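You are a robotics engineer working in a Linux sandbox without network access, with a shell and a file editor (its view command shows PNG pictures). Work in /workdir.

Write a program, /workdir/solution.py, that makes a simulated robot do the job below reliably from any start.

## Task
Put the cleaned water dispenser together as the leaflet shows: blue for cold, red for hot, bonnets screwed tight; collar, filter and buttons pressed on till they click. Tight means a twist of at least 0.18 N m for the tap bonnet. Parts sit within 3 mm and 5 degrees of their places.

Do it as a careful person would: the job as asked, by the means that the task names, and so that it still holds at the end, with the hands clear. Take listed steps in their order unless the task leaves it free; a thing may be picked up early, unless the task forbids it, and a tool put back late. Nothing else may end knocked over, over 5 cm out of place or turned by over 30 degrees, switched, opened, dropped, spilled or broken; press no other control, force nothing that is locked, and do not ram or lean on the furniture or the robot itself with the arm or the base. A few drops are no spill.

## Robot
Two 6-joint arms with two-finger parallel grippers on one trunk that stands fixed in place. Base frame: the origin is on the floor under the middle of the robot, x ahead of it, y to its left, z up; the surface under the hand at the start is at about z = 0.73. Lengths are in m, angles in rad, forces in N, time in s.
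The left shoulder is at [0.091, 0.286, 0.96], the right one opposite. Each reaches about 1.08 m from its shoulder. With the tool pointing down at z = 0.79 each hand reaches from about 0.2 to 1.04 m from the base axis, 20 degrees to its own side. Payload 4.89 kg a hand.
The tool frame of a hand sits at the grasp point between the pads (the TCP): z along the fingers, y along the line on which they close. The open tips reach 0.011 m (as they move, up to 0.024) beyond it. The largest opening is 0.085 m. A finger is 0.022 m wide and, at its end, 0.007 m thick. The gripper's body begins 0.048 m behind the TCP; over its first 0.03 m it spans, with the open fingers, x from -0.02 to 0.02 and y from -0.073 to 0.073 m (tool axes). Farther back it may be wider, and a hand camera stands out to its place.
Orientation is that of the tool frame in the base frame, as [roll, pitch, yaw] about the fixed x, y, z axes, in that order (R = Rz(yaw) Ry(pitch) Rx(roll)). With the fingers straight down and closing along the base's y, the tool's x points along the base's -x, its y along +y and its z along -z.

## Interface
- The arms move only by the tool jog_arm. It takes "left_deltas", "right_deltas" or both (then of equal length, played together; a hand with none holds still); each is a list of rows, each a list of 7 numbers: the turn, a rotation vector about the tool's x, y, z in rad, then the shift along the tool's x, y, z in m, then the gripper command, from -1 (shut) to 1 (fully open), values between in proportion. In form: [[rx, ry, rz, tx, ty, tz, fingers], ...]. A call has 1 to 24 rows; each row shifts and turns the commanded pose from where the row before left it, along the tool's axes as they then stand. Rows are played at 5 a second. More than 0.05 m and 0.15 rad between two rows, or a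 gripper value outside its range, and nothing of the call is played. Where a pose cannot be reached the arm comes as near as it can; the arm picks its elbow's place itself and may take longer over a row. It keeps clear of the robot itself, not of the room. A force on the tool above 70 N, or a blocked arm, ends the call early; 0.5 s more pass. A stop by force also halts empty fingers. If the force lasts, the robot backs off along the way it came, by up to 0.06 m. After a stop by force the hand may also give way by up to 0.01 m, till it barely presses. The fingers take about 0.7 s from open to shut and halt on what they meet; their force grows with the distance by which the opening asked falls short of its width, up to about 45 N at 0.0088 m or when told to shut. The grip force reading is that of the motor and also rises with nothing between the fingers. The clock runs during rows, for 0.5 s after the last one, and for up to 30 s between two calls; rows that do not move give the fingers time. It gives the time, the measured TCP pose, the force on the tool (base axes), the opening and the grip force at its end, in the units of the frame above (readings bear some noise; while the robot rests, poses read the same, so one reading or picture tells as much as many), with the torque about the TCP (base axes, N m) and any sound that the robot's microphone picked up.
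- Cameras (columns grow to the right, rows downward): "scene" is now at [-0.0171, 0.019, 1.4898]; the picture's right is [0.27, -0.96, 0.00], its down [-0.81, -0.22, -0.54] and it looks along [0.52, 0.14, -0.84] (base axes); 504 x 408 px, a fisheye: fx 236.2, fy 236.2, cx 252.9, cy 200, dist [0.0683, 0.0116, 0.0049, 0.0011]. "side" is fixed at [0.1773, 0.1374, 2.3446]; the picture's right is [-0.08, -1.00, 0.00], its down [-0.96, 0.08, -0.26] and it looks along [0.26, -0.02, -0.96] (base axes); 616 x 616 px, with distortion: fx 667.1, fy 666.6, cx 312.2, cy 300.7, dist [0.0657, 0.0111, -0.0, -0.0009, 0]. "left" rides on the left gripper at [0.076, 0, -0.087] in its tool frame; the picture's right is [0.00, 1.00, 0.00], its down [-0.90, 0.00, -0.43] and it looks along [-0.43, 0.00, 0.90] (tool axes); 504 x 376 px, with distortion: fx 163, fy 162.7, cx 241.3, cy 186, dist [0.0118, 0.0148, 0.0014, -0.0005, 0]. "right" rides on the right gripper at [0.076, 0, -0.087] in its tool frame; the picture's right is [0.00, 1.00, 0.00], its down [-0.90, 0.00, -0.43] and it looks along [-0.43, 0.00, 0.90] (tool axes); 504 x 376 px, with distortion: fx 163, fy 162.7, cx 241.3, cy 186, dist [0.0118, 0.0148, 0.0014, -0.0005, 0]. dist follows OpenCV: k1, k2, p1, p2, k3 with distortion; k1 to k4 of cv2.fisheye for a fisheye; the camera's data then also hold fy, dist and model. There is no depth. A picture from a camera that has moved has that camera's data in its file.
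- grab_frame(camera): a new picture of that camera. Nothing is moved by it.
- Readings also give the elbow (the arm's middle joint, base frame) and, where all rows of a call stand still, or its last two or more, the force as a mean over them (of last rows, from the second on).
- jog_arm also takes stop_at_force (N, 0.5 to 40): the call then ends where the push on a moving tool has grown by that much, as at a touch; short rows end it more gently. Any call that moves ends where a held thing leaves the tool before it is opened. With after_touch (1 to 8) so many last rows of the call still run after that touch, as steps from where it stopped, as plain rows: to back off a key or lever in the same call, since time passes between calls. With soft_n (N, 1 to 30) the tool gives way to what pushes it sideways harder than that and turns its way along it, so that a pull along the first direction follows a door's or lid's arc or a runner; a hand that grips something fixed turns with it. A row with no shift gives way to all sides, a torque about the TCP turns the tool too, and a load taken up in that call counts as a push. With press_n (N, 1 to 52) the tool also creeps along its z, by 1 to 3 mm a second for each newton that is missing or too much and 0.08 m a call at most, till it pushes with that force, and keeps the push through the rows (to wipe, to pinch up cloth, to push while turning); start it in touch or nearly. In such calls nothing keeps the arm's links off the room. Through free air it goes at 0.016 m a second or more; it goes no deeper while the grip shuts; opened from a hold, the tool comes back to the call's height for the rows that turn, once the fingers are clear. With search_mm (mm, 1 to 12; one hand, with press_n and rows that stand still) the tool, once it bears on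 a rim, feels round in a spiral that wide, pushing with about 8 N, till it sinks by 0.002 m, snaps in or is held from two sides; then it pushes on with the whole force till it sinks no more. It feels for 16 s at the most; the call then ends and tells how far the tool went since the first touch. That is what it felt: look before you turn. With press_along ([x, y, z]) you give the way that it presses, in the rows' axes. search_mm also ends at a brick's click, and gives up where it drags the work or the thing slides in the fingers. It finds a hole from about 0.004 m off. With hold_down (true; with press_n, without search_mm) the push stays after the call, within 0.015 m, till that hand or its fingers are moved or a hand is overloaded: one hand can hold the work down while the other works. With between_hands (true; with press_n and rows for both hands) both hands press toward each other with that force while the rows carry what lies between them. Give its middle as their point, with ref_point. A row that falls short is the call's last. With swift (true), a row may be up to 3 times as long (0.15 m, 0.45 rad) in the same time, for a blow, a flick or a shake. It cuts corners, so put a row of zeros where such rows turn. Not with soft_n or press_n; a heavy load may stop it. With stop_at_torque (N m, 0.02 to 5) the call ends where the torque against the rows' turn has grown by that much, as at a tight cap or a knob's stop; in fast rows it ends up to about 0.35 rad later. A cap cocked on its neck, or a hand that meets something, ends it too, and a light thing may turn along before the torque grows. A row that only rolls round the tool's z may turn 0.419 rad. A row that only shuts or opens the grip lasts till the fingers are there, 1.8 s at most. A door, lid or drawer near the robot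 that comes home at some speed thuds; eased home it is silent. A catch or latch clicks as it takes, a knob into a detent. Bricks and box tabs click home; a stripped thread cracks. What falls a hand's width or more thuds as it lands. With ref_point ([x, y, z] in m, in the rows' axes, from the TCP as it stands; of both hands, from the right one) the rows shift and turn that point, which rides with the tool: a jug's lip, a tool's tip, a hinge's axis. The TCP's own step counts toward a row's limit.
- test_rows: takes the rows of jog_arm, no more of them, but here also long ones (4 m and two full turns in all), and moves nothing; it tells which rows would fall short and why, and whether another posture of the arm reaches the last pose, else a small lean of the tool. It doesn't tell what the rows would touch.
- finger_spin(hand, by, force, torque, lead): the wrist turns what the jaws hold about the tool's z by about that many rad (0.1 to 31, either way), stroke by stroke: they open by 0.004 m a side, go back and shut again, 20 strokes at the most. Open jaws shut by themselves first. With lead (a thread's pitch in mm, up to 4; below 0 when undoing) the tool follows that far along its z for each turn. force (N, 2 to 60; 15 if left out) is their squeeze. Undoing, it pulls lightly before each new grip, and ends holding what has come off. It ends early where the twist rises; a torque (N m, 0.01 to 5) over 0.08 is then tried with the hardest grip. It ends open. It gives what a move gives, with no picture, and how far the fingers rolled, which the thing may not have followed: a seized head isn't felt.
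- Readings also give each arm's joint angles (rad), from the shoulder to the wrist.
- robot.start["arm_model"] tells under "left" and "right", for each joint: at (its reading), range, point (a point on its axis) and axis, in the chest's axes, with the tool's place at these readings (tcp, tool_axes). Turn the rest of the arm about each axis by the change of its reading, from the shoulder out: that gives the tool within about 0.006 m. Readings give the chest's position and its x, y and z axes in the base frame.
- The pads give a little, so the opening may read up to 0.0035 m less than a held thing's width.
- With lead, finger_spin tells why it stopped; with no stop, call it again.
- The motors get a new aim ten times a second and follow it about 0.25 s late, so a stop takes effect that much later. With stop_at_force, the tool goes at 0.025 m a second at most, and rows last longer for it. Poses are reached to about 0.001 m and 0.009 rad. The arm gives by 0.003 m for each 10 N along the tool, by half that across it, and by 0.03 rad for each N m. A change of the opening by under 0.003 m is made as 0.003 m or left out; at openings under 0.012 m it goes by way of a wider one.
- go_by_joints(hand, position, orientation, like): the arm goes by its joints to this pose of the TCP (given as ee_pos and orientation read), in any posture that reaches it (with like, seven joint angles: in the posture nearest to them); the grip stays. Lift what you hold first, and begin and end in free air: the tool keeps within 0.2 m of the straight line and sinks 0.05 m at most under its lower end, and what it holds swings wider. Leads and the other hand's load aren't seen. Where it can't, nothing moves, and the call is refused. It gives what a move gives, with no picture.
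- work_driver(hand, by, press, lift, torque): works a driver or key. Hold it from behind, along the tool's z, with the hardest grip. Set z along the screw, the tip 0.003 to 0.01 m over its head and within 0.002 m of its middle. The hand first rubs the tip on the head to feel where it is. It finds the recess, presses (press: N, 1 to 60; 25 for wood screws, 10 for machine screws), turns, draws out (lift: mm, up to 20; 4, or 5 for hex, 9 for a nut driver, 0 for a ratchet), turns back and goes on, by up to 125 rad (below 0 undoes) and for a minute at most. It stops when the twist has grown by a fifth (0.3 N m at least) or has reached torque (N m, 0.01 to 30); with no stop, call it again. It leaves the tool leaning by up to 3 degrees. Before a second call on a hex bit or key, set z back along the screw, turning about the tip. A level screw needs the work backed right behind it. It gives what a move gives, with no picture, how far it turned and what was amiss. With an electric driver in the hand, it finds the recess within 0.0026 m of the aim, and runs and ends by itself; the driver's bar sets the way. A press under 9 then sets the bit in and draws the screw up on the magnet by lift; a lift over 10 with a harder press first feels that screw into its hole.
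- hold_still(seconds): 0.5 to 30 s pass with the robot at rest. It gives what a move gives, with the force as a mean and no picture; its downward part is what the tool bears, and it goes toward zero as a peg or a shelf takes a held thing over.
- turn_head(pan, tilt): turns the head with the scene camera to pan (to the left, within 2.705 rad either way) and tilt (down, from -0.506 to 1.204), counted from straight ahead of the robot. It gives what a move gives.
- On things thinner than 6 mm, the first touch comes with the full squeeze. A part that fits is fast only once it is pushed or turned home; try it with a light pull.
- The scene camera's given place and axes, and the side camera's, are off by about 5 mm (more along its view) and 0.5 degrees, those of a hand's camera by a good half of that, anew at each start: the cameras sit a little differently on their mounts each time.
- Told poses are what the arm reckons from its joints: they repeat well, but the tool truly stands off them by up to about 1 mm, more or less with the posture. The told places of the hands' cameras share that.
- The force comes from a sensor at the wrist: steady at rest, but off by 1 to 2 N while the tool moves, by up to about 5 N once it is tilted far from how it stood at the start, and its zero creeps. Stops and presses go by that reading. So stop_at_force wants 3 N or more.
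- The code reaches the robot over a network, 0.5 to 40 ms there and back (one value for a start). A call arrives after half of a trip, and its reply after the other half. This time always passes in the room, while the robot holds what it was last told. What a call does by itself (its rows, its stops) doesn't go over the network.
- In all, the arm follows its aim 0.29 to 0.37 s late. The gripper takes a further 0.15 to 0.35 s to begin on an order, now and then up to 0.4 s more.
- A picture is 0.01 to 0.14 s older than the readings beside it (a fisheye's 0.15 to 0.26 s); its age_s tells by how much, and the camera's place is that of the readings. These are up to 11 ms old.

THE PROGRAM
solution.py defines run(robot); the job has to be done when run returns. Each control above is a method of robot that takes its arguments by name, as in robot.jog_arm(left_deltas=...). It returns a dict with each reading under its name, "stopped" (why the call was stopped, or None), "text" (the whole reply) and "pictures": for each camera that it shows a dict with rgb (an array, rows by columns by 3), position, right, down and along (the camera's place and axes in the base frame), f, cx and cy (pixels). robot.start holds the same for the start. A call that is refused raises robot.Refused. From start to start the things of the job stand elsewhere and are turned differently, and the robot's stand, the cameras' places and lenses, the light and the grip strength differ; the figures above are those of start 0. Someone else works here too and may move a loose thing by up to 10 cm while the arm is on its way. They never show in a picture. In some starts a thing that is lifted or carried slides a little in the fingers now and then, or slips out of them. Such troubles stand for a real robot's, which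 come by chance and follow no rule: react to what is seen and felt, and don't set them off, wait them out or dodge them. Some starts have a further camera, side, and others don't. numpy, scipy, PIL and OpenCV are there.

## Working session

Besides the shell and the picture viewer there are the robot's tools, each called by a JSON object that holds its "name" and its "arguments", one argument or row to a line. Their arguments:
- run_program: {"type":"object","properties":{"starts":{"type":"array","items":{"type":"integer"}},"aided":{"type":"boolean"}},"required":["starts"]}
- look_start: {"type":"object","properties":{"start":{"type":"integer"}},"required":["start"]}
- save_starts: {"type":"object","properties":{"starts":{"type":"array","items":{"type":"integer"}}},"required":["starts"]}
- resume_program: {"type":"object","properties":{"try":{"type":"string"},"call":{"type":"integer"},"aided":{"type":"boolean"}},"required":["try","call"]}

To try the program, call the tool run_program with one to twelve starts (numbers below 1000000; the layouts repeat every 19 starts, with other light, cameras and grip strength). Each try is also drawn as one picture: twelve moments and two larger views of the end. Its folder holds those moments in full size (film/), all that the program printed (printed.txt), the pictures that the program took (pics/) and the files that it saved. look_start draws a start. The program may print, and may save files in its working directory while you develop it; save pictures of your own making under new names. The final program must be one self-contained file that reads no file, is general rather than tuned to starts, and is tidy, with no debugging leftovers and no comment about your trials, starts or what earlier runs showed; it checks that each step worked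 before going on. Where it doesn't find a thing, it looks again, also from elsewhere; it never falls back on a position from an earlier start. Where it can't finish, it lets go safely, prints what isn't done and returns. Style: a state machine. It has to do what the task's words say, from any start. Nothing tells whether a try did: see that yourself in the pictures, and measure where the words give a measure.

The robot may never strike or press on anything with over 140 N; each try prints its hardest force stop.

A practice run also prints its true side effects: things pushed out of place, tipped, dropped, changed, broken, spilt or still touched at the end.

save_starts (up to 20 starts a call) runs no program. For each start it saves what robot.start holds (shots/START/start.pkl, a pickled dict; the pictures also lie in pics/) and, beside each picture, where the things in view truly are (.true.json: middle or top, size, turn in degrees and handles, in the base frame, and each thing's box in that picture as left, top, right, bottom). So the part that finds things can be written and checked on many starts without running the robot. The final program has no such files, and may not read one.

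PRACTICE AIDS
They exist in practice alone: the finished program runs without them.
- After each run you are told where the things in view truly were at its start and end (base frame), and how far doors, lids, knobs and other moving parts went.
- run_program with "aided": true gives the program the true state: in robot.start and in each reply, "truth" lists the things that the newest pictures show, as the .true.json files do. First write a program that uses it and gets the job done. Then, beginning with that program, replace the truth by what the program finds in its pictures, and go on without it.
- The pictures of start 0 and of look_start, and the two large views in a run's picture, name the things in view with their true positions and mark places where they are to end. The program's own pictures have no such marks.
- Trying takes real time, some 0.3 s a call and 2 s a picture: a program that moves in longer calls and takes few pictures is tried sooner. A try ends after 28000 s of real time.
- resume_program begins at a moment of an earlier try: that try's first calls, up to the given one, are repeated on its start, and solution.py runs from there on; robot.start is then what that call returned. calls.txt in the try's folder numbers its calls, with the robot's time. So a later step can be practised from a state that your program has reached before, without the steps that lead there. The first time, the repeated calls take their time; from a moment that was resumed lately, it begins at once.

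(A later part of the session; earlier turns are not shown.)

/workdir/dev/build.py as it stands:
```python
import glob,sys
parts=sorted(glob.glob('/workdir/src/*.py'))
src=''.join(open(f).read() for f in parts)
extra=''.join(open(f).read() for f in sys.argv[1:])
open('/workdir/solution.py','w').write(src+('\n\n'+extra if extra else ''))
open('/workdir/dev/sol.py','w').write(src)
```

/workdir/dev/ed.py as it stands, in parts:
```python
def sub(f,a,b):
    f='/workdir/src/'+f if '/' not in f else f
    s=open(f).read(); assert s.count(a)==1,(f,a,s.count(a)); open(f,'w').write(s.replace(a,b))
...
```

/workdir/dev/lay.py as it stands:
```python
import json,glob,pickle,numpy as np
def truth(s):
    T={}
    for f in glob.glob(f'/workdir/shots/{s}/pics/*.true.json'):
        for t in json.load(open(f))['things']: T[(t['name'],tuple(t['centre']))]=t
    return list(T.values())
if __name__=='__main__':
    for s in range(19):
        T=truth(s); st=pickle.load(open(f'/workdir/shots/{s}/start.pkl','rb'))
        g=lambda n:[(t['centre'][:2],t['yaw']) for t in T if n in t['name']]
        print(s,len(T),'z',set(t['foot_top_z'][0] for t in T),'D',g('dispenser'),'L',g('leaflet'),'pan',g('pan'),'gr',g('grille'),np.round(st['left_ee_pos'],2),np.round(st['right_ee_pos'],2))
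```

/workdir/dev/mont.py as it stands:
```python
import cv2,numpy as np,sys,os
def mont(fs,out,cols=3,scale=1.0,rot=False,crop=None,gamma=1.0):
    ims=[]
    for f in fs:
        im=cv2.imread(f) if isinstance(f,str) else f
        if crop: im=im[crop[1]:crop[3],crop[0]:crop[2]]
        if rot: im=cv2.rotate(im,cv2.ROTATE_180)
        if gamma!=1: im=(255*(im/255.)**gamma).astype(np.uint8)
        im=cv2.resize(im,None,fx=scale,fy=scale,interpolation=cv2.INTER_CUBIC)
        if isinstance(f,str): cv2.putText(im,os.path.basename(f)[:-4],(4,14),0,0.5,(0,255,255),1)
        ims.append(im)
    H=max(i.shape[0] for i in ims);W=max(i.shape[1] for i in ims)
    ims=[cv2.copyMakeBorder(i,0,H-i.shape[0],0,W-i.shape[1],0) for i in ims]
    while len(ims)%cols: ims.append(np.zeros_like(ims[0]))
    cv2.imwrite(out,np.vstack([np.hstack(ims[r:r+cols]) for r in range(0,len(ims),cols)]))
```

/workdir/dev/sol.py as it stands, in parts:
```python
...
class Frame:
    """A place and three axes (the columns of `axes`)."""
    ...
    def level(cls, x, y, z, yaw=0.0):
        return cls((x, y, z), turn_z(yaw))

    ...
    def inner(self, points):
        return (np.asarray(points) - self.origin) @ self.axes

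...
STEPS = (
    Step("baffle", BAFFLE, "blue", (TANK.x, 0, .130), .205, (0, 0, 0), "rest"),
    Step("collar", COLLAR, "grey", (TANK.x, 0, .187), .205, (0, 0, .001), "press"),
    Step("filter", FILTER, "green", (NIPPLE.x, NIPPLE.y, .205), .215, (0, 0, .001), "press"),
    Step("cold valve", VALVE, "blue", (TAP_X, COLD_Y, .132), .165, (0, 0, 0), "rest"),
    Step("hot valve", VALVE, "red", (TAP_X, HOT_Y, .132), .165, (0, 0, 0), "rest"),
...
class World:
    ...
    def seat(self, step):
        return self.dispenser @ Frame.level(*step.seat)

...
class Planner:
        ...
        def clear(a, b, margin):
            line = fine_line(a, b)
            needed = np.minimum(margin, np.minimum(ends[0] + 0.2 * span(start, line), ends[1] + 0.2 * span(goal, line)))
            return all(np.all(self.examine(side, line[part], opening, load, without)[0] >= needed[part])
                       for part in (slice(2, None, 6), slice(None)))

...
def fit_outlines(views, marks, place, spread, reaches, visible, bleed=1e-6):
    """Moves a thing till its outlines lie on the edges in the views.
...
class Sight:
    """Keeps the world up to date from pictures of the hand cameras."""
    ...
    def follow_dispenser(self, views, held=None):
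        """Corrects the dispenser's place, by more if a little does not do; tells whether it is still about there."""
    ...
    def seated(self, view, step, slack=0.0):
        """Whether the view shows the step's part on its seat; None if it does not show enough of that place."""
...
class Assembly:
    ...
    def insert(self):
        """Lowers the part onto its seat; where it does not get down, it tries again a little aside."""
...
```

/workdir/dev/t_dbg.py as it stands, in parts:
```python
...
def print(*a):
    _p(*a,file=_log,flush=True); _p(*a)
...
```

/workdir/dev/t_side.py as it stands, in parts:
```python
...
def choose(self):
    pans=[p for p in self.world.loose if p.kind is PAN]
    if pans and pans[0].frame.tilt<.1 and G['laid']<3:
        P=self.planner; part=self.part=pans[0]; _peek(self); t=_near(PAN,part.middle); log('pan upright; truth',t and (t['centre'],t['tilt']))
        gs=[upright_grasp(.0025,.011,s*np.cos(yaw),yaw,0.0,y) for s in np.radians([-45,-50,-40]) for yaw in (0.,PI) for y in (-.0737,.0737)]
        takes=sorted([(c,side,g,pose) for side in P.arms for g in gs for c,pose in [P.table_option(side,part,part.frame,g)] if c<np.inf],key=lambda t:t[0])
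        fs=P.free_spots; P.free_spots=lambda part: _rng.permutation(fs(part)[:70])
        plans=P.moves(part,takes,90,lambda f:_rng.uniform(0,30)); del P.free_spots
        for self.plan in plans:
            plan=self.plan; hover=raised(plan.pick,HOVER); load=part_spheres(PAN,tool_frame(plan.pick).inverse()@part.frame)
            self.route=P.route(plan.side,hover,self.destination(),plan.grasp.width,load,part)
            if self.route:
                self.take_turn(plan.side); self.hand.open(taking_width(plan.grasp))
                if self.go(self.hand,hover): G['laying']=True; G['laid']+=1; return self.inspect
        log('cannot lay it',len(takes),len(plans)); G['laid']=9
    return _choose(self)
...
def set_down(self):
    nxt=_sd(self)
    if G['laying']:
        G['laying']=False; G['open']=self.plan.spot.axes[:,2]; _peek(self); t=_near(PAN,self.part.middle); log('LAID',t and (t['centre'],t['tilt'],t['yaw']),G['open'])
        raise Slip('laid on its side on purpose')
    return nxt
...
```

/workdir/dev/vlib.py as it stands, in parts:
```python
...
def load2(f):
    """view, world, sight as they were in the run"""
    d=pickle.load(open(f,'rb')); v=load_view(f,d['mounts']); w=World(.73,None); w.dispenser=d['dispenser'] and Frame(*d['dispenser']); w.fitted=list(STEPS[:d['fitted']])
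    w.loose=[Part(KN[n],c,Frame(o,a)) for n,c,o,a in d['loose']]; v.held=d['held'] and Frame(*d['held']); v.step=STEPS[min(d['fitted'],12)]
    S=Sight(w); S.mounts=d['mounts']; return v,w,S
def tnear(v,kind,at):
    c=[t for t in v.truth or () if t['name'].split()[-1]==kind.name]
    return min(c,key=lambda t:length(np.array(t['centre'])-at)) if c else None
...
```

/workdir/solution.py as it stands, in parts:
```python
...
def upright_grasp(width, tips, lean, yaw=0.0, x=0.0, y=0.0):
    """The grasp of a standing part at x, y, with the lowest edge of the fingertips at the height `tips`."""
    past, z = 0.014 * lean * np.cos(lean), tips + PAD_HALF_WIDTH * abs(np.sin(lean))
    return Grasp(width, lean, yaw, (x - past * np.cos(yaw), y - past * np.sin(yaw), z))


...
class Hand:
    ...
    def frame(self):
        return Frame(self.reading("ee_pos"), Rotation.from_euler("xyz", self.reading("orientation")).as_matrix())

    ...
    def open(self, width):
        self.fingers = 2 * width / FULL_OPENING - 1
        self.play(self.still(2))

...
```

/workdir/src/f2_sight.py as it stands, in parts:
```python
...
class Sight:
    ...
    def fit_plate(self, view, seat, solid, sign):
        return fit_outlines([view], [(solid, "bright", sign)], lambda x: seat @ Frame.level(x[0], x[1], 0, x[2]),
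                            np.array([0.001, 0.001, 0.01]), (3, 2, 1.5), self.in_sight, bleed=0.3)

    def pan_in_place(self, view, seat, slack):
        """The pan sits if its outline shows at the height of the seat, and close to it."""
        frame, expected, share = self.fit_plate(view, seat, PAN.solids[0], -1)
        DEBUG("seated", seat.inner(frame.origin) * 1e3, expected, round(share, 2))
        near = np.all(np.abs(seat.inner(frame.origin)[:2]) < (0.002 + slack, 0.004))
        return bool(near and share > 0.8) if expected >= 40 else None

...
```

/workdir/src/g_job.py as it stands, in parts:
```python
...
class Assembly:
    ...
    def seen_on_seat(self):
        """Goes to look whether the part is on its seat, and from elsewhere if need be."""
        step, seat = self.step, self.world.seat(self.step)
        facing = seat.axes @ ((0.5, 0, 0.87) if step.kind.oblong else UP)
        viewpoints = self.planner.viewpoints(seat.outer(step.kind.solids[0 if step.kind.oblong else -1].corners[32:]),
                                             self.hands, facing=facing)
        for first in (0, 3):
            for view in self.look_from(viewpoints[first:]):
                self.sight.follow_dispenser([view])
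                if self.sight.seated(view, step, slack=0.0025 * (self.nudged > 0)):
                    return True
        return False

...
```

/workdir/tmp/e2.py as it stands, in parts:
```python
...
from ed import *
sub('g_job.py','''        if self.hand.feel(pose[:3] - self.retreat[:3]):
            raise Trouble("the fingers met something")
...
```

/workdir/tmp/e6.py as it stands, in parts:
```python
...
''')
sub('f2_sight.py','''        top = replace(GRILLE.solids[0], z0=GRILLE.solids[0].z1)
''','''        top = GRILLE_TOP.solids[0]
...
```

View /workdir/tmp/a.png

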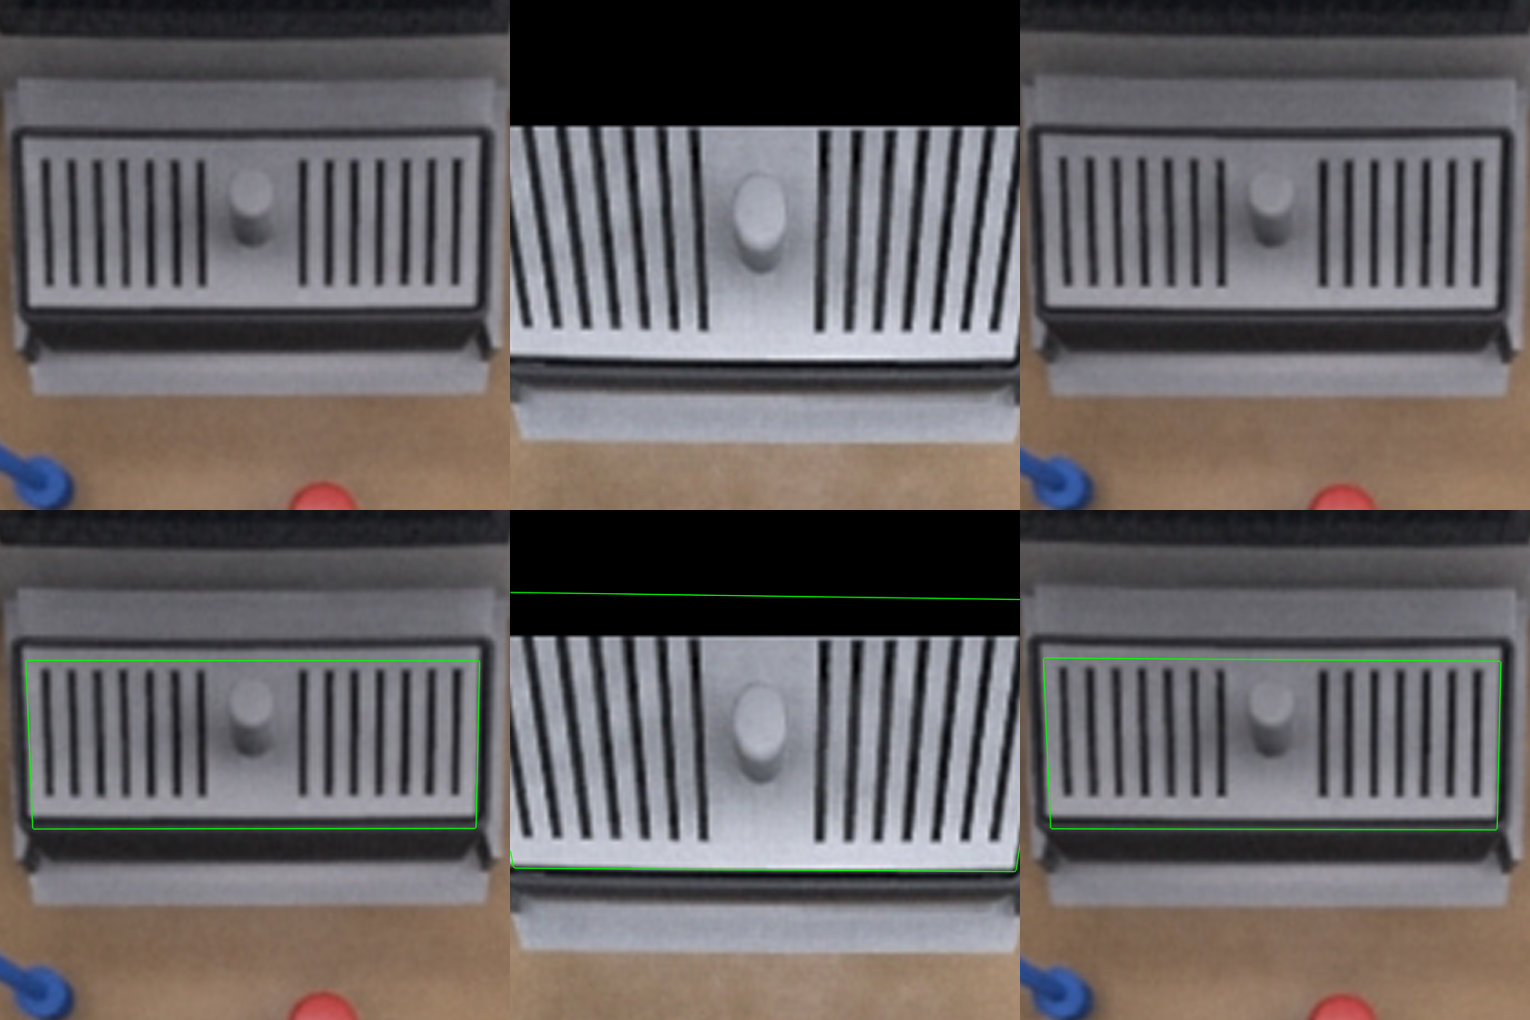

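```bash
cd /workdir && python dev/build.py && cat > dev/m21.py <<'E'
import sys; sys.path.insert(0,'dev')
from vlib import *
import sol
out=[]
sol.DEBUG=lambda *a,**k: out.append(a) if a[0] in('seated','dispenser') else None
def mk(reaches,sp):
    def fit_plate(self,view,seat,solid,sign):
        return fit_outlines([view],[(solid,'bright',sign)],lambda x: seat@Frame.level(x[0],x[1],0,x[2]),np.array([sp,sp,0.01]),reaches,self.in_sight,bleed=0.3)
    return fit_plate
seen=Counter()
for f in sorted(glob.glob('runs/0[45]*/*_check_grille.pkl')+glob.glob('runs/0[45]*/*_check_pan.pkl')):
    key=(os.path.dirname(f),f[-8:]); seen[key]+=1
    if seen[key]>2: continue
    v,w,S=load2(f); pan=f.endswith('pan.pkl'); st=STEPS[11 if pan else 12]; w.fitted=list(STEPS[1:11 if pan else 12]); w.loose=[]
    out.clear(); S.follow_dispenser([v]); line=f'{f[5:]:38s} D{out[0][1][:2]} {out[0][3]:4d} {out[0][4]}'
    for r,sp in (((3,2,1.5),.001),((5,3,2,1.5),.001),((6,4,3,2,1.5),.002)):
        Sight.fit_plate=mk(r,sp); out.clear(); ok=S.seated(v,st)
        line+=f' | {str(ok):5s}'+(f'{out[0][1][:2]} {" ".join(map(str,out[0][(3 if pan else 4):]))}' if out else '')
    t=tnear(v,st.kind,w.seat(st).origin); print(line,'| T',t and w.seat(st).inner(t['centre'])[:2]*1e3,t and t['tilt'])
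E
python dev/m21.py 2>&1 | sed 's/  */ /g'
```

```text
048_start211/024_check_pan.pkl D[-0.29 0.01] 45 0.07 | False[-2.91 1.42] 0.96 | False[-2.9 1.42] 0.96 | False[-3.01 1.47] 0.95 | T [-0.34 0.41] 0
048_start211/025_check_pan.pkl D[ 0.47 -0.01] 47 0.94 | True [ 0.65 -0.63] 0.96 | True [ 0.63 -0.63] 0.98 | True [ 0.58 -0.65] 0.96 | T [-0.34 0.41] 0
048_start211/038_check_grille.pkl D[-0.28 0.01] 45 0.07 | True [-1.29 0.32] 1.0 0.54 | True [-1.29 0.32] 1.0 0.54 | True [-1.32 0.33] 1.0 0.54 | T [ 0.66 -0.59] 0
048_start214/024_check_pan.pkl D[0.74 0.08] 83 0.98 | True [ 0.52 -0.42] 0.9 | True [0.56 1.47] 0.98 | True [0.56 1.58] 0.99 | T [-0.44 0.16] 0
048_start214/037_check_grille.pkl D[0.19 0.03] 46 0.96 | True [0.03 0.57] 1.0 0.44 | True [0.03 0.61] 1.0 0.44 | True [0.03 0.61] 1.0 0.44 | T [-0.44 0.17] 0
048_start215/024_check_pan.pkl D[0.42 0.01] 45 0.91 | True [0.83 0.67] 0.95 | True [0.83 0.69] 0.95 | True [0.86 0.72] 0.96 | T [-1.69 0.65] 0
048_start215/034_check_grille.pkl D[0.33 0.01] 45 0.47 | False[2.66 0.44] 0.74 0.84 | False[2.64 0.37] 0.73 0.84 | False[-0.47 1.71] 0.23 1.16 | T [-1.69 -0.35] 11
048_start215/035_check_grille.pkl D[ 0.4 -0.03] 44 0.68 | False[ 2.61 -0.03] 0.85 0.89 | False[2.4 0.33] 0.7 0.9 | False[2.38 1.12] 0.56 0.98 | T [-1.69 -0.35] 11
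048_start216/024_check_pan.pkl D[ 0.47 -0.05] 46 0.91 | True [ 0.22 -0.92] 0.98 | True [ 0.23 -0.91] 0.98 | True [ 0.22 -0.97] 0.98 | T [-1.75 0.67] 0
048_start216/037_check_grille.pkl D[ 0.44 -0.04] 46 0.87 | True [ 0.18 -0.46] 1.0 0.49 | True [ 0.18 -0.46] 1.0 0.49 | True [ 0.18 -0.47] 1.0 0.49 | T [-2.75 0.67] 0
048_start217/024_check_pan.pkl D[-0.42 0. ] 46 0.72 | False[-2.43 0.11] 0.64 | False[-2.48 -4.41] 0.95 | False[-2.52 -4.73] 0.97 | T [-1.37 -1.65] 0
048_start217/025_check_pan.pkl D[-0.39 -0.02] 45 0.89 | True [-1.56 -3.97] 0.97 | True [-1.59 -3.99] 0.97 | False[-1.64 -4.2 ] 0.98 | T [-1.37 -1.65] 0
048_start217/035_check_grille.pkl D[-0.44 0.01] 46 0.85 | False[-0.78 0.97] 0.74 1.09 | False[-0.78 -0.66] 0.71 0.88 | False[-0.78 -2.16] 0.79 1.0 | T [-1.37 -0.65] 11
048_start217/036_check_grille.pkl D[-0.12 0. ] 45 0.0 | False[-1.72 -1.14] 0.78 1.0 | False[-1.71 -1.3 ] 0.79 1.04 | False[-1.76 -2.4 ] 0.83 0.93 | T [-1.37 -0.65] 11
048_start218/024_check_pan.pkl D[-0.22 -0.03] 45 0.91 | True [-1.61 -2.66] 0.98 | True [-1.61 -2.67] 0.98 | True [-1.64 -2.79] 0.98 | T [-1.06 -1.12] 0
048_start218/034_check_grille.pkl D[-0.1 -0.03] 46 0.89 | False[-0.05 -0.54] 0.82 0.99 | False[-0.03 -0.5 ] 0.82 0.97 | False[-0.04 -0.56] 0.83 1.02 | T [-1.06 -1.12] 11
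048_start218/035_check_grille.pkl D[-0.5 -0.03] 45 0.91 | False[-0.76 -0.68] 0.81 1.0 | False[-0.76 -0.8 ] 0.81 0.99 | False[-0.76 -0.57] 0.83 0.99 | T [-1.06 -1.12] 11
048_start219/024_check_pan.pkl D[-0.45 0.02] 44 0.93 | True [-1.86 1.5 ] 0.92 | True [-1.86 1.51] 0.92 | True [-1.91 1.6 ] 0.92 | T [-1.7 -1.97] 0
048_start219/034_check_grille.pkl D[-0.4 0.05] 44 0.93 | True [-0.42 0.84] 1.0 0.41 | True [-0.42 0.84] 1.0 0.41 | True [-0.43 0.92] 1.0 0.41 | T [-0.7 -1.96] 0
051_start223/068_check_pan.pkl D[-0.34 0.02] 47 0.06 | False[-3.44 0.63] 0.98 | False[-3.43 0.63] 0.98 | False[-3.49 0.65] 0.98 | T [-1.4 -0.52] 0
051_start223/069_check_pan.pkl D[-0.25 0.01] 46 0.07 | False[-3.64 0.7 ] 0.98 | False[-3.67 0.69] 0.98 | False[-3.77 0.72] 0.98 | T [-1.4 -0.52] 0
051_start223/084_check_grille.pkl D[-0.34 0.02] 47 0.09 | False[ 0.67 -0.41] 0.62 0.99 | True [-3.65 -0.36] 1.0 0.47 | True [-3.7 -0.39] 1.0 0.47 | T [-2.4 -0.52] 0
051_start223/085_check_grille.pkl D[ 0.6 -0.01] 47 0.79 | None | None | None | T [-2.4 -0.52] 0
051_start224/069_check_pan.pkl D[-0.45 0.04] 46 0.91 | True [-1.87 1.58] 0.98 | True [-1.87 1.58] 0.98 | True [-1.92 1.65] 0.98 | T [-0.48 1.63] 0
051_start224/095_check_grille.pkl D[-0.5 0.02] 45 0.96 | True [-1. 0.72] 1.0 0.58 | True [-0.99 0.72] 1.0 0.58 | True [-1.01 0.75] 1.0 0.58 | T [ 0.35 -0.41] 0
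051_start225/069_check_pan.pkl D[-0.53 -0.01] 46 1.0 | False[-2.14 0.63] 0.97 | False[-2.14 0.63] 0.97 | False[-2.19 0.66] 0.96 | T [-1.59 1.69] 0
051_start225/070_check_pan.pkl D[-0.5 0.03] 46 0.96 | False[-2.59 0.39] 0.98 | False[-2.58 0.4 ] 0.98 | False[-2.66 0.42] 0.98 | T [-1.59 1.69] 0
051_start225/085_check_grille.pkl D[-0.47 -0.02] 46 0.83 | True [-0.97 -0.74] 1.0 0.43 | True [-0.97 -0.73] 1.0 0.43 | True [-0.99 -0.78] 1.0 0.42 | T [-0.58 -0.31] 0
051_start231/028_check_pan.pkl D[-0.48 -0.05] 66 0.71 | False[-2.23 0.06] 0.97 | False[-2.23 0.06] 0.97 | False[-2.28 0.24] 0.97 | T [-1.11 1.56] 0
051_start231/041_check_grille.pkl D[-0.5 -0.04] 66 0.67 | True [-2.13 -0.61] 1.0 0.46 | True [-2.13 -0.59] 1.0 0.46 | True [-2.17 -0.75] 1.0 0.46 | T [-1.09 1.54] 0
051_start233/069_check_pan.pkl D[ 0.32 -0.12] 90 0.53 | True [-0.07 -1.1 ] 0.93 | True [-0.06 -1.1 ] 0.93 | True [-0.07 -1.15] 0.93 | T [-0.34 -0.06] 0
051_start233/095_check_grille.pkl D[-0.06 -0.02] 44 0.95 | True [ 0.08 -1.37] 0.99 0.37 | True [ 0.08 -1.39] 0.95 0.37 | True [ 0.06 -1.78] 1.0 0.36 | T [ 0.15 -0.59] 0
051_start234/069_check_pan.pkl D[-0.22 0.01] 47 0.06 | False[-3.79 2.21] 0.98 | False[-4.07 2.06] 0.96 | False[-4.16 2.27] 0.96 | T [-1.43 1.28] 0
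051_start234/070_check_pan.pkl D[-0.07 0.01] 47 0.06 | False[-2.44 2.03] 0.43 | False[-4.21 1.92] 0.96 | False[-4.32 2.07] 0.97 | T [-1.43 1.28] 0
051_start234/086_check_grille.pkl D[-0.25 0.01] 48 0.08 | False[-2.11 -0.53] 0.79 1.1 | False[-2.11 -0.83] 0.8 1.08 | False[-2.14 -1.16] 0.82 1.08 | T [-1.42 -0.72] 11
051_start234/087_check_grille.pkl D[-0.24 0.01] 46 0.07 | False[-1.65 -0.07] 0.79 0.92 | False[-1.66 0.04] 0.78 0.91 | False[-1.7 -0.17] 0.78 0.94 | T [-1.42 -0.72] 11
```

```bash
cd /workdir && cat > tmp/e.py <<'E'
import sys; sys.path.insert(0,'dev')
from ed import *
sub('f2_sight.py','(3, 2, 1.5), self.in_sight, bleed=0.3)','(5, 3, 2, 1.5), self.in_sight, bleed=0.3)')
sub('f2_sight.py','''        near = np.all(np.abs(seat.inner(frame.origin)[:2]) < (0.002 + slack, 0.004))
        return bool(near and share > 0.8) if expected >= 40 else None''','''        ahead, aside, _ = seat.inner(frame.origin)
        return bool(-0.006 < ahead < 0.002 + slack and abs(aside) < 0.005 and share > 0.8) if expected >= 40 else None''')
sub('g_job.py','for first in (0, 3):','for first in (0, 3, 6):')
sub('dev/t_side.py','upright_grasp(.0025,.011,','upright_grasp(.011,.011,')
sub('dev/t_side.py','(-.0737,.0737)','(-.0695,.0695)')
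sub('dev/t_side.py',"    if G['laying']:","    if G['laying'] and self.plan.spot.tilt>1:")
E
python tmp/e.py; grep -n "def pan_in_place" -A8 src/f2_sight.py; python dev/build.py dev/t_dbg.py dev/t_side.py && python -c "import ast;ast.parse(open('solution.py').read())"; find runs/051_* -name '*.pkl' ! -name '*check*' -delete
```

```text
285:    def pan_in_place(self, view, seat, slack):
286-        """The pan sits if its outline shows at the height of the seat, and close to it."""
287-        frame, expected, share = self.fit_plate(view, seat, PAN.solids[0], -1)
288-        DEBUG("seated", seat.inner(frame.origin) * 1e3, expected, round(share, 2))
289-        ahead, aside, _ = seat.inner(frame.origin)
290-        return bool(-0.006 < ahead < 0.002 + slack and abs(aside) < 0.005 and share > 0.8) if expected >= 40 else None
291-
292-    def grille_in_place(self, view, seat):
293-        """The grille sits if its outline shows at the height of the seat, with the pan's dark rim all round it."""
```

{"name": "run_program", "arguments": {
  "starts": [223,224,225,233,234],
  "aided": true
}}

```text
start 223: the program ran to its end; ended at 1302 s after 680 calls; force stops 0; side effects: none; picture: runs/052_start223/film.png
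truly, at the start (base frame, m): tank baffle middle [0.767, 0.301, 0.756], turned 164.0 degrees; tap valve middle [0.546, 0.076, 0.759], turned -28.0 degrees; tap spring middle [0.857, 0.268, 0.742], turned 135.0 degrees; tap valve middle [0.551, -0.182, 0.759], turned -17.0 degrees; tap spring middle [0.708, 0.186, 0.742], turned -13.0 degrees; drip pan middle [0.579, 0.226, 0.742], turned 105.0 degrees; drip grille middle [0.653, -0.296, 0.741], turned 118.0 degrees; bottle collar middle [0.912, -0.391, 0.758], turned 6.0 degrees; air filter middle [0.798, -0.142, 0.743], turned 88.0 degrees; tap bonnet middle [0.907, -0.135, 0.74], turned 66.0 degrees; tap button middle [0.768, 0.403, 0.738], turned 0.0 degrees; tap bonnet middle [0.671, -0.181, 0.74], turned 144.0 degrees; tap button middle [0.533, -0.022, 0.738], turned 104.0 degrees; desk water dispenser middle [0.72, 0.0, 0.837], turned -90.0 degrees
truly, at the end (base frame, m): tank baffle middle [0.767, 0.301, 0.756], turned 164.0 degrees; tap valve middle [0.546, 0.076, 0.759], turned -28.0 degrees; tap spring middle [0.857, 0.268, 0.742], turned 135.0 degrees; tap valve middle [0.551, -0.182, 0.759], turned -17.0 degrees; tap spring middle [0.708, 0.186, 0.742], turned -13.0 degrees; drip pan middle [0.621, -0.001, 0.746], turned -90.0 degrees; drip grille middle [0.622, 0.0, 0.76], turned -90.0 degrees; bottle collar middle [0.912, -0.391, 0.758], turned 6.0 degrees; air filter middle [0.798, -0.142, 0.743], turned 88.0 degrees; tap bonnet middle [0.907, -0.135, 0.74], turned 66.0 degrees; tap button middle [0.768, 0.403, 0.738], turned 0.0 degrees; tap bonnet middle [0.671, -0.181, 0.74], turned 144.0 degrees; tap button middle [0.533, -0.022, 0.738], turned 104.0 degrees
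drip pan: laid on its side on purpose
drip pan: laid on its side on purpose
drip pan: it slipped out of the fingers
drip pan: it does not find the rail
The dispenser is put together.

start 224: the program ran to its end; ended at 1552 s after 866 calls; force stops 0; side effects: none; picture: runs/052_start224/film.png
truly, at the start (base frame, m): tank baffle middle [0.686, 0.397, 0.756], turned 117.0 degrees; tap valve middle [0.503, -0.234, 0.759], turned 54.0 degrees; tap spring middle [0.613, 0.21, 0.742], turned 92.0 degrees; tap valve middle [0.668, 0.25, 0.759], turned 58.0 degrees; tap spring middle [0.546, 0.157, 0.742], turned -61.0 degrees; drip pan middle [0.477, 0.324, 0.742], turned 110.0 degrees; drip grille middle [0.446, -0.341, 0.741], turned 91.0 degrees; bottle collar middle [0.792, -0.202, 0.758], turned -97.0 degrees; air filter middle [0.443, -0.13, 0.743], turned 154.0 degrees; tap bonnet middle [0.594, -0.317, 0.74], turned -4.0 degrees; tap button middle [0.738, 0.13, 0.738], turned 105.0 degrees; tap bonnet middle [0.446, -0.183, 0.74], turned 75.0 degrees; tap button middle [0.68, -0.345, 0.738], turned 13.0 degrees; desk water dispenser middle [0.62, 0.0, 0.837], turned -90.0 degrees
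truly, at the end (base frame, m): tank baffle middle [0.686, 0.397, 0.756], turned 117.0 degrees; tap valve middle [0.503, -0.234, 0.759], turned 54.0 degrees; tap spring middle [0.613, 0.21, 0.742], turned 92.0 degrees; tap valve middle [0.668, 0.25, 0.759], turned 58.0 degrees; tap spring middle [0.546, 0.157, 0.742], turned -61.0 degrees; drip pan middle [0.521, -0.001, 0.746], turned -90.0 degrees; drip grille middle [0.521, -0.001, 0.76], turned -90.0 degrees; bottle collar middle [0.792, -0.202, 0.758], turned -97.0 degrees; air filter middle [0.443, -0.13, 0.743], turned 154.0 degrees; tap bonnet middle [0.594, -0.317, 0.74], turned -4.0 degrees; tap button middle [0.738, 0.13, 0.738], turned 105.0 degrees; tap bonnet middle [0.446, -0.183, 0.74], turned 75.0 degrees; tap button middle [0.68, -0.345, 0.738], turned 13.0 degrees
drip pan: laid on its side on purpose
drip pan: laid on its side on purpose
drip pan: laid on its side on purpose
The dispenser is put together.

start 225: the program ran to its end; ended at 1313 s after 688 calls; force stops 0; side effects: none; picture: runs/052_start225/film.png
truly, at the start (base frame, m): tank baffle middle [0.66, 0.366, 0.756], turned 99.0 degrees; tap valve middle [0.44, 0.174, 0.759], turned 96.0 degrees; tap spring middle [0.633, 0.197, 0.742], turned 101.0 degrees; tap valve middle [0.487, -0.087, 0.759], turned -87.0 degrees; tap spring middle [0.346, 0.046, 0.742], turned 120.0 degrees; drip pan middle [0.48, 0.323, 0.742], turned 89.0 degrees; drip grille middle [0.361, -0.257, 0.741], turned -75.0 degrees; bottle collar middle [0.641, -0.148, 0.758], turned -48.0 degrees; air filter middle [0.507, -0.128, 0.743], turned -81.0 degrees; tap bonnet middle [0.491, -0.285, 0.74], turned 36.0 degrees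; tap button middle [0.486, 0.434, 0.738], turned -112.0 degrees; tap bonnet middle [0.334, -0.068, 0.74], turned 156.0 degrees; tap button middle [0.432, -0.087, 0.738], turned -11.0 degrees; desk water dispenser middle [0.52, 0.05, 0.837], turned -90.0 degrees
truly, at the end (base frame, m): tank baffle middle [0.66, 0.366, 0.756], turned 99.0 degrees; tap valve middle [0.44, 0.174, 0.759], turned 96.0 degrees; tap spring middle [0.633, 0.197, 0.742], turned 101.0 degrees; tap valve middle [0.487, -0.087, 0.759], turned -87.0 degrees; tap spring middle [0.346, 0.046, 0.742], turned 120.0 degrees; drip pan middle [0.42, 0.051, 0.746], turned 89.0 degrees; drip grille middle [0.419, 0.049, 0.76], turned -91.0 degrees; bottle collar middle [0.641, -0.148, 0.758], turned -48.0 degrees; air filter middle [0.507, -0.128, 0.743], turned -81.0 degrees; tap bonnet middle [0.491, -0.285, 0.74], turned 36.0 degrees; tap button middle [0.486, 0.434, 0.738], turned -112.0 degrees; tap bonnet middle [0.334, -0.068, 0.74], turned 156.0 degrees; tap button middle [0.432, -0.087, 0.738], turned -11.0 degrees
drip pan: laid on its side on purpose
drip pan: laid on its side on purpose
drip pan: laid on its side on purpose
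The dispenser is put together.

start 233: the program ran to its end; ended at 1215 s after 650 calls; force stops 0; side effects: none; picture: runs/052_start233/film.png
truly, at the start (base frame, m): tank baffle middle [0.639, -0.42, 0.756], turned -153.0 degrees; tap valve middle [0.743, 0.237, 0.759], turned 63.0 degrees; tap spring middle [0.763, -0.336, 0.742], turned -177.0 degrees; tap valve middle [0.631, -0.327, 0.759], turned 97.0 degrees; tap spring middle [0.666, -0.558, 0.742], turned 77.0 degrees; drip pan middle [0.832, -0.474, 0.742], turned -121.0 degrees; drip grille middle [0.858, 0.15, 0.741], turned -139.0 degrees; bottle collar middle [0.62, 0.165, 0.758], turned 59.0 degrees; air filter middle [0.836, 0.038, 0.743], turned 124.0 degrees; tap bonnet middle [0.757, 0.31, 0.74], turned -113.0 degrees; tap button middle [0.763, -0.235, 0.738], turned -125.0 degrees; tap bonnet middle [0.575, 0.317, 0.74], turned -102.0 degrees; tap button middle [0.601, 0.024, 0.738], turned 93.0 degrees; leaflet middle [0.409, -0.428, 0.863], turned 84.0 degrees; desk water dispenser middle [0.73, -0.1, 0.837], turned 90.0 degrees
truly, at the end (base frame, m): tank baffle middle [0.639, -0.42, 0.756], turned -153.0 degrees; tap valve middle [0.743, 0.237, 0.759], turned 63.0 degrees; tap spring middle [0.763, -0.336, 0.742], turned -177.0 degrees; tap valve middle [0.631, -0.327, 0.759], turned 97.0 degrees; tap spring middle [0.666, -0.558, 0.742], turned 77.0 degrees; drip pan middle [0.829, -0.099, 0.746], turned -90.0 degrees; drip grille middle [0.829, -0.099, 0.76], turned -90.0 degrees; bottle collar middle [0.62, 0.165, 0.758], turned 59.0 degrees; air filter middle [0.836, 0.038, 0.743], turned 124.0 degrees; tap bonnet middle [0.757, 0.31, 0.74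], turned -113.0 degrees; tap button middle [0.763, -0.235, 0.738], turned -125.0 degrees; tap bonnet middle [0.575, 0.317, 0.74], turned -102.0 degrees; tap button middle [0.601, 0.024, 0.738], turned 93.0 degrees; leaflet middle [0.409, -0.428, 0.863], turned 84.0 degrees
drip pan: laid on its side on purpose
drip pan: laid on its side on purpose
drip pan: laid on its side on purpose
The dispenser is put together.

start 234: the program ran to its end; ended at 1157 s after 592 calls; force stops 0; side effects: none; picture: runs/052_start234/film.png
truly, at the start (base frame, m): tank baffle middle [0.611, 0.276, 0.756], turned -43.0 degrees; tap valve middle [0.669, -0.322, 0.759], turned -69.0 degrees; tap spring middle [0.717, 0.184, 0.742], turned -153.0 degrees; tap valve middle [0.419, 0.151, 0.759], turned -85.0 degrees; tap spring middle [0.645, 0.105, 0.742], turned 54.0 degrees; drip pan middle [0.494, 0.109, 0.742], turned -75.0 degrees; drip grille middle [0.561, -0.291, 0.741], turned -66.0 degrees; bottle collar middle [0.78, -0.466, 0.758], turned -87.0 degrees; air filter middle [0.403, -0.377, 0.743], turned -118.0 degrees; tap bonnet middle [0.748, -0.247, 0.74], turned -22.0 degrees; tap button middle [0.387, 0.013, 0.738], turned 53.0 degrees; tap bonnet middle [0.466, -0.237, 0.74], turned 142.0 degrees; tap button middle [0.365, -0.119, 0.738], turned 107.0 degrees; desk water dispenser middle [0.57, -0.1, 0.837], turned -90.0 degrees
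truly, at the end (base frame, m): tank baffle middle [0.611, 0.276, 0.756], turned -43.0 degrees; tap valve middle [0.669, -0.322, 0.759], turned -69.0 degrees; tap spring middle [0.717, 0.184, 0.742], turned -153.0 degrees; tap valve middle [0.419, 0.151, 0.759], turned -85.0 degrees; tap spring middle [0.645, 0.105, 0.742], turned 54.0 degrees; drip pan middle [0.471, -0.099, 0.746], turned 90.0 degrees; drip grille middle [0.472, -0.099, 0.76], turned -90.0 degrees; bottle collar middle [0.78, -0.466, 0.758], turned -87.0 degrees; air filter middle [0.403, -0.377, 0.743], turned -118.0 degrees; tap bonnet middle [0.748, -0.247, 0.74], turned -22.0 degrees; tap button middle [0.387, 0.013, 0.738], turned 53.0 degrees; tap bonnet middle [0.466, -0.237, 0.74], turned 142.0 degrees; tap button middle [0.365, -0.119, 0.738], turned 107.0 degrees
drip pan: laid on its side on purpose
drip pan: it does not find the rail
drip pan: the part is no longer where it was
grille: it slipped out of the fingers
The dispenser is put together.
```

```bash
cd /workdir && rm -rf runs/052_*/pics; for d in runs/052_*; do echo $d; grep -E "LAID|hollow|pan upright|cannot|SEARCHED" $d/log.txt | sed -E "s/SEARCHED.*('pan[^']*').*/S \1/" | cut -c1-130; done; grep -B14 -A3 "does not find the rail" runs/052_start223/log.txt runs/052_start234/log.txt -h | cut -c1-200
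```

```text
runs/052_start223
S 'pan 0.91'
pan upright; truth ([0.579, 0.226, 0.742], 0)
LAID ([0.796, -0.502, 0.759], 90, 119.0) [0.9 0.5 0. ]
S 'pan90 0.80'
   hollow 0.7084007 1.8017116 -0.9995786439293552
S 'pan90 0.77'
   hollow 0.74135256 0.39969873 -0.9897884569937605
S 'pan 0.86'
pan upright; truth ([0.789, -0.508, 0.742], 0)
LAID ([0.604, 0.355, 0.759], 90, 152.0) [-0.5 -0.9  0. ]
S 'pan90 0.83'
   hollow 0.28000784 0.4871254 0.9989761566821033
S 'pan 0.88'
pan upright; truth ([0.625, 0.393, 0.742], 0)
S 'pan 0.89'
S 'pan 0.87'
runs/052_start224
S 'pan 0.82'
pan upright; truth ([0.477, 0.324, 0.742], 0)
LAID ([0.499, 0.249, 0.759], 90, -31.0) [0.5 0.9 0. ]
S 'pan90 0.81'
   hollow 1.4153001 0.4095292 -0.9999836676112349
S 'pan90 0.81'
   hollow 1.3339593 0.385386 -0.9986012698417547
S 'pan 0.65'
pan upright; truth ([0.463, 0.194, 0.742], 0)
LAID ([0.501, 0.298, 0.759], 90, -179.0) [0. 1. 0.]
S 'pan90 0.83'
   hollow 1.3034341 1.8621402 -0.999998741467067
S 'pan90 0.86'
   hollow 1.064919 0.39457083 -0.9781027774483692
S 'pan 0.87'
pan upright; truth ([0.506, 0.293, 0.742], 0)
LAID ([0.55, 0.4, 0.759], 90, -89.0) [1. 0. 0.]
S 'pan90 0.81'
   hollow 0.31688213 0.4165449 -0.9998856930986799
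S 'pan90 0.76'
   hollow 0.27124548 0.40280533 -0.9945549798284598
S 'pan90 0.58'
   hollow 1.316875 0.4173913 -0.9928300400378216
S 'pan 0.83'
runs/052_start225
S 'pan 0.84'
pan upright; truth ([0.48, 0.323, 0.742], 0)
LAID ([0.396, -0.402, 0.759], 90, 148.0) [0.5 0.9 0. ]
S 'pan90 0.85'
   hollow 1.1261628 0.078083515 -0.9992121765975198
S 'pan 0.88'
pan upright; truth ([0.375, -0.436, 0.742], 0)
LAID ([0.6, -0.402, 0.759], 90, -1.0) [0. 1. 0.]
S 'pan90 0.70'
   hollow 1.1717587 0.09155226 -0.9997626631918627
S 'pan90 0.71'
   hollow 2.481789 0.08671808 -0.9998303446786788
S 'pan 0.75'
pan upright; truth ([0.599, -0.47, 0.742], 0)
LAID ([0.7, -0.351, 0.759], 90, 149.0) [0.5 0.9 0. ]
S 'pan90 0.73'
   hollow 0.623086 0.32761526 -0.9999949100816836
S 'pan 0.76'
runs/052_start233
S 'pan 0.78'
pan upright; truth ([0.832, -0.474, 0.742], 0)
LAID ([0.849, -0.451, 0.759], 90, -31.0) [0.5 0.9 0. ]
S 'pan90 0.62'
   hollow 0.5071621 0.3718934 -0.9999732516460516
S 'pan 0.78'
pan upright; truth ([0.829, -0.485, 0.742], 0)
LAID ([0.402, 0.053, 0.759], 90, 120.0) [0.9 0.5 0. ]
S 'pan90 0.84'
   hollow 0.7428808 0.3238542 -0.999999294679991
S 'pan90 0.73'
   hollow 1.0515056 0.35367656 -0.9996084803815876
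S 'pan 0.82'
pan upright; truth ([0.341, 0.016, 0.742], 0)
LAID ([0.35, 0.152, 0.759], 90, 179.0) [-0. -1.  0.]
S 'pan90 0.79'
   hollow 0.3425579 1.0777428 0.9996330229956296
S 'pan 0.85'
runs/052_start234
S 'pan 0.88'
pan upright; truth ([0.494, 0.109, 0.742], 0)
LAID ([0.649, 0.402, 0.759], 90, -59.0) [-0.9 -0.5  0. ]
S 'pan90 0.83'
   hollow 0.41183805 0.89832497 0.9998374088962657
S 'pan 0.88'
pan upright; truth ([0.684, 0.423, 0.742], 0)
cannot lay it 0 0
S 'pan 0.82'
S 'pan 0.89'
SEARCHED t 844 views 12 parts 12 D err None ['col 0.92', 'baf 0.86', 'gri 0.84', 'but 0.80', 'fil 0.74', 'but 0.74', 'bon 0.74', '
drip pan t 796 cpu 68 right cost 2.4 lean -40 50 SPOT pan [62.6 39.4] tilt 0 -> [66.2 45. ] tilt 90 w 11
   follow [-3.  -1.2  0. ] 90 0.94 err [ 0.6  1.5 -0.5] 
   follow [0.5 0.1 0. ] 75 0.99 err [ 0.4  1.1 -0.3] 
   held true-believed (tool) [-0.7 -0.4  0.6] tilt 0 true off seat (D) 
drip pan: it slipped out of the fingers
   in carry call 231 pic 98 at t 810 D [ 213.2 -335.1  121.7] w 0.0 []
   dispenser [-0.  -0.1  0. ] 0.02 940 0.89
SEARCHED t 881 views 12 parts 13 D err None ['gri 0.89', 'pan 0.89', 'baf 0.83', 'col 0.81', 'fil 0.78', 'but 0.76', 'but 0.76', 'bon 0.75', 'bon 0.68', 'val 0.67', 'val 0.66', 'spr 0.47', 'spr 0.44']
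drip pan t 909 cpu 80 right cost 1.0 lean -35 -35 
   follow [-1.3 -0.8  0. ] 58 0.91 err [ 0.8 -0.1 -0.6] 
   follow [0.2 0.1 0. ] 50 0.98 err [ 0.6 -0.1 -0.5] 
   held true-believed (tool) [ 0.1  0.1 -0. ] tilt 0 true off seat (D) 
   aligned true-believed (tool) [ 2.2 -0.4  3.9] tilt 5 true off seat (D) [ 0. -1.]
   dipped [153.3  68.6  19.6] [-1.4  1.3  2.6]
drip pan: it does not find the rail
   in lodge call 267 pic 114 at t 940 D [180.4  67.2  54.9] w 0.0028 []
   dispenser [0.1 0.2 0. ] -0.0 923 0.84
SEARCHED t 1025 views 12 parts 13 D err None ['gri 0.91', 'pan 0.87', 'col 0.86', 'baf 0.85', 'but 0.83', 'fil 0.81', 'but 0.78', 'bon 0.76', 'val 0.70', 'val 0.69', 'bon 0.67', 'spr 0.53', 'spr 0.42'
--
   dispenser [-0.   0.1  0. ] -0.01 1242 0.77
SEARCHED t 350 views 12 parts 13 D err [0.4 0.3 0. ] ['col 0.91', 'pan 0.88', 'baf 0.88', 'gri 0.87', 'but 0.78', 'but 0.75', 'fil 0.75', 'bon 0.74', 'val 0.69', 'bon 0.63', 'spr 0.53', 'val 0.45', 's
pan upright; truth ([0.684, 0.423, 0.742], 0)
cannot lay it 0 0
drip pan t 374 cpu 31 left cost 1.0 lean 10 10 SPOT pan [68.5 42.3] tilt 0 -> [65. 40.] tilt 0 w 58
   follow [ 0.5 -0.1  0. ] 145 0.73 err [-0.6  1.1 -0.1] 
   follow [ 0.  -0.3  0. ] 160 0.72 err [-0.8  1.  -0.1] 
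   held true-believed (tool) [ 0.8 -0.4  0.1] tilt 0 true off seat (D) 
drip pan t 418 cpu 33 right cost 0.6 lean -45 -45 
   follow [ 0.3 -0.7  0. ] 45 0.96 err [-0.8 -0.8  0.8] 
   follow [3.2 1.6 0. ] 36 0.97 err [-3.   0.7  3. ] 
   held true-believed (tool) [ 3.   0.9 -3. ] tilt 0 true off seat (D) 
   aligned true-believed (tool) [ 4.9 -0.6 -0.5] tilt 4 true off seat (D) [ 1. -4.]
   dipped [152.9 -67.7  19.4] [ 2.2 -0.1 -0.6]
drip pan: it does not find the rail
   in lodge call 137 pic 57 at t 461 D [180.4 -68.8  53.2] w 0.0028 []
   dispenser [ 0.1 -0.1  0. ] -0.02 1153 0.82
SEARCHED t 546 views 12 parts 13 D err [0.5 0.2 0. ] ['baf 0.91', 'gri 0.88', 'col 0.84', 'pan 0.82', 'but 0.80', 'but 0.75', 'val 0.73', 'bon 0.72', 'fil 0.66', 'bon 0.62', 'val 0.49', 'spr 0.44', 's
```

```bash
cd /workdir; du -sh . ; ls; ls bak dev src; wc -l src/*.py bak/final_v4.py
```

```text
645M	.
bak
dev
keep118
logs
pics
runs
shots
solution.py
src
start0
tmp
bak:
final_v1.py
final_v3.py
final_v4.py
src_v10
src_v11
src_v4
src_v5
src_v6
src_v7
src_v8
src_v9

dev:
acc.py
ba0.py
bias.py
build.py
ds.py
ed.py
final.py
from.sh
keep.sh
lay.py
lg.sh
m1.py
m10.py
m11.py
m12.py
m13.py
m14.py
m15.py
m16.py
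m17.py
m18.py
m19.py
m2.py
m20.py
m21.py
m3.py
m4.py
m5.py
m6.py
m7.py
m8.py
m9.py
mc.py
mc2.py
mc3.py
mk.sh
mont.py
offline.py
pl.py
pm.py
reg.py
sol.py
st.py
t_collect.py
t_dbg.py
t_drop.py
t_from.py
t_inj.py
t_lib.py
t_pan.py
t_plates.py
t_rec.py
t_res.py
t_resume.py
t_side.py
t_top.py
t_truth.py
unused.py
vis0.py
vlib.py
x_lib.py

src:
a_head.py
b_shapes.py
c_arm.py
d_plan.py
e_motion.py
f1_view.py
f2_sight.py
g_job.py
    32 src/a_head.py
   297 src/b_shapes.py
   143 src/c_arm.py
   417 src/d_plan.py
   124 src/e_motion.py
   186 src/f1_view.py
   415 src/f2_sight.py
   618 src/g_job.py
  2169 bak/final_v4.py
  4401 total
```

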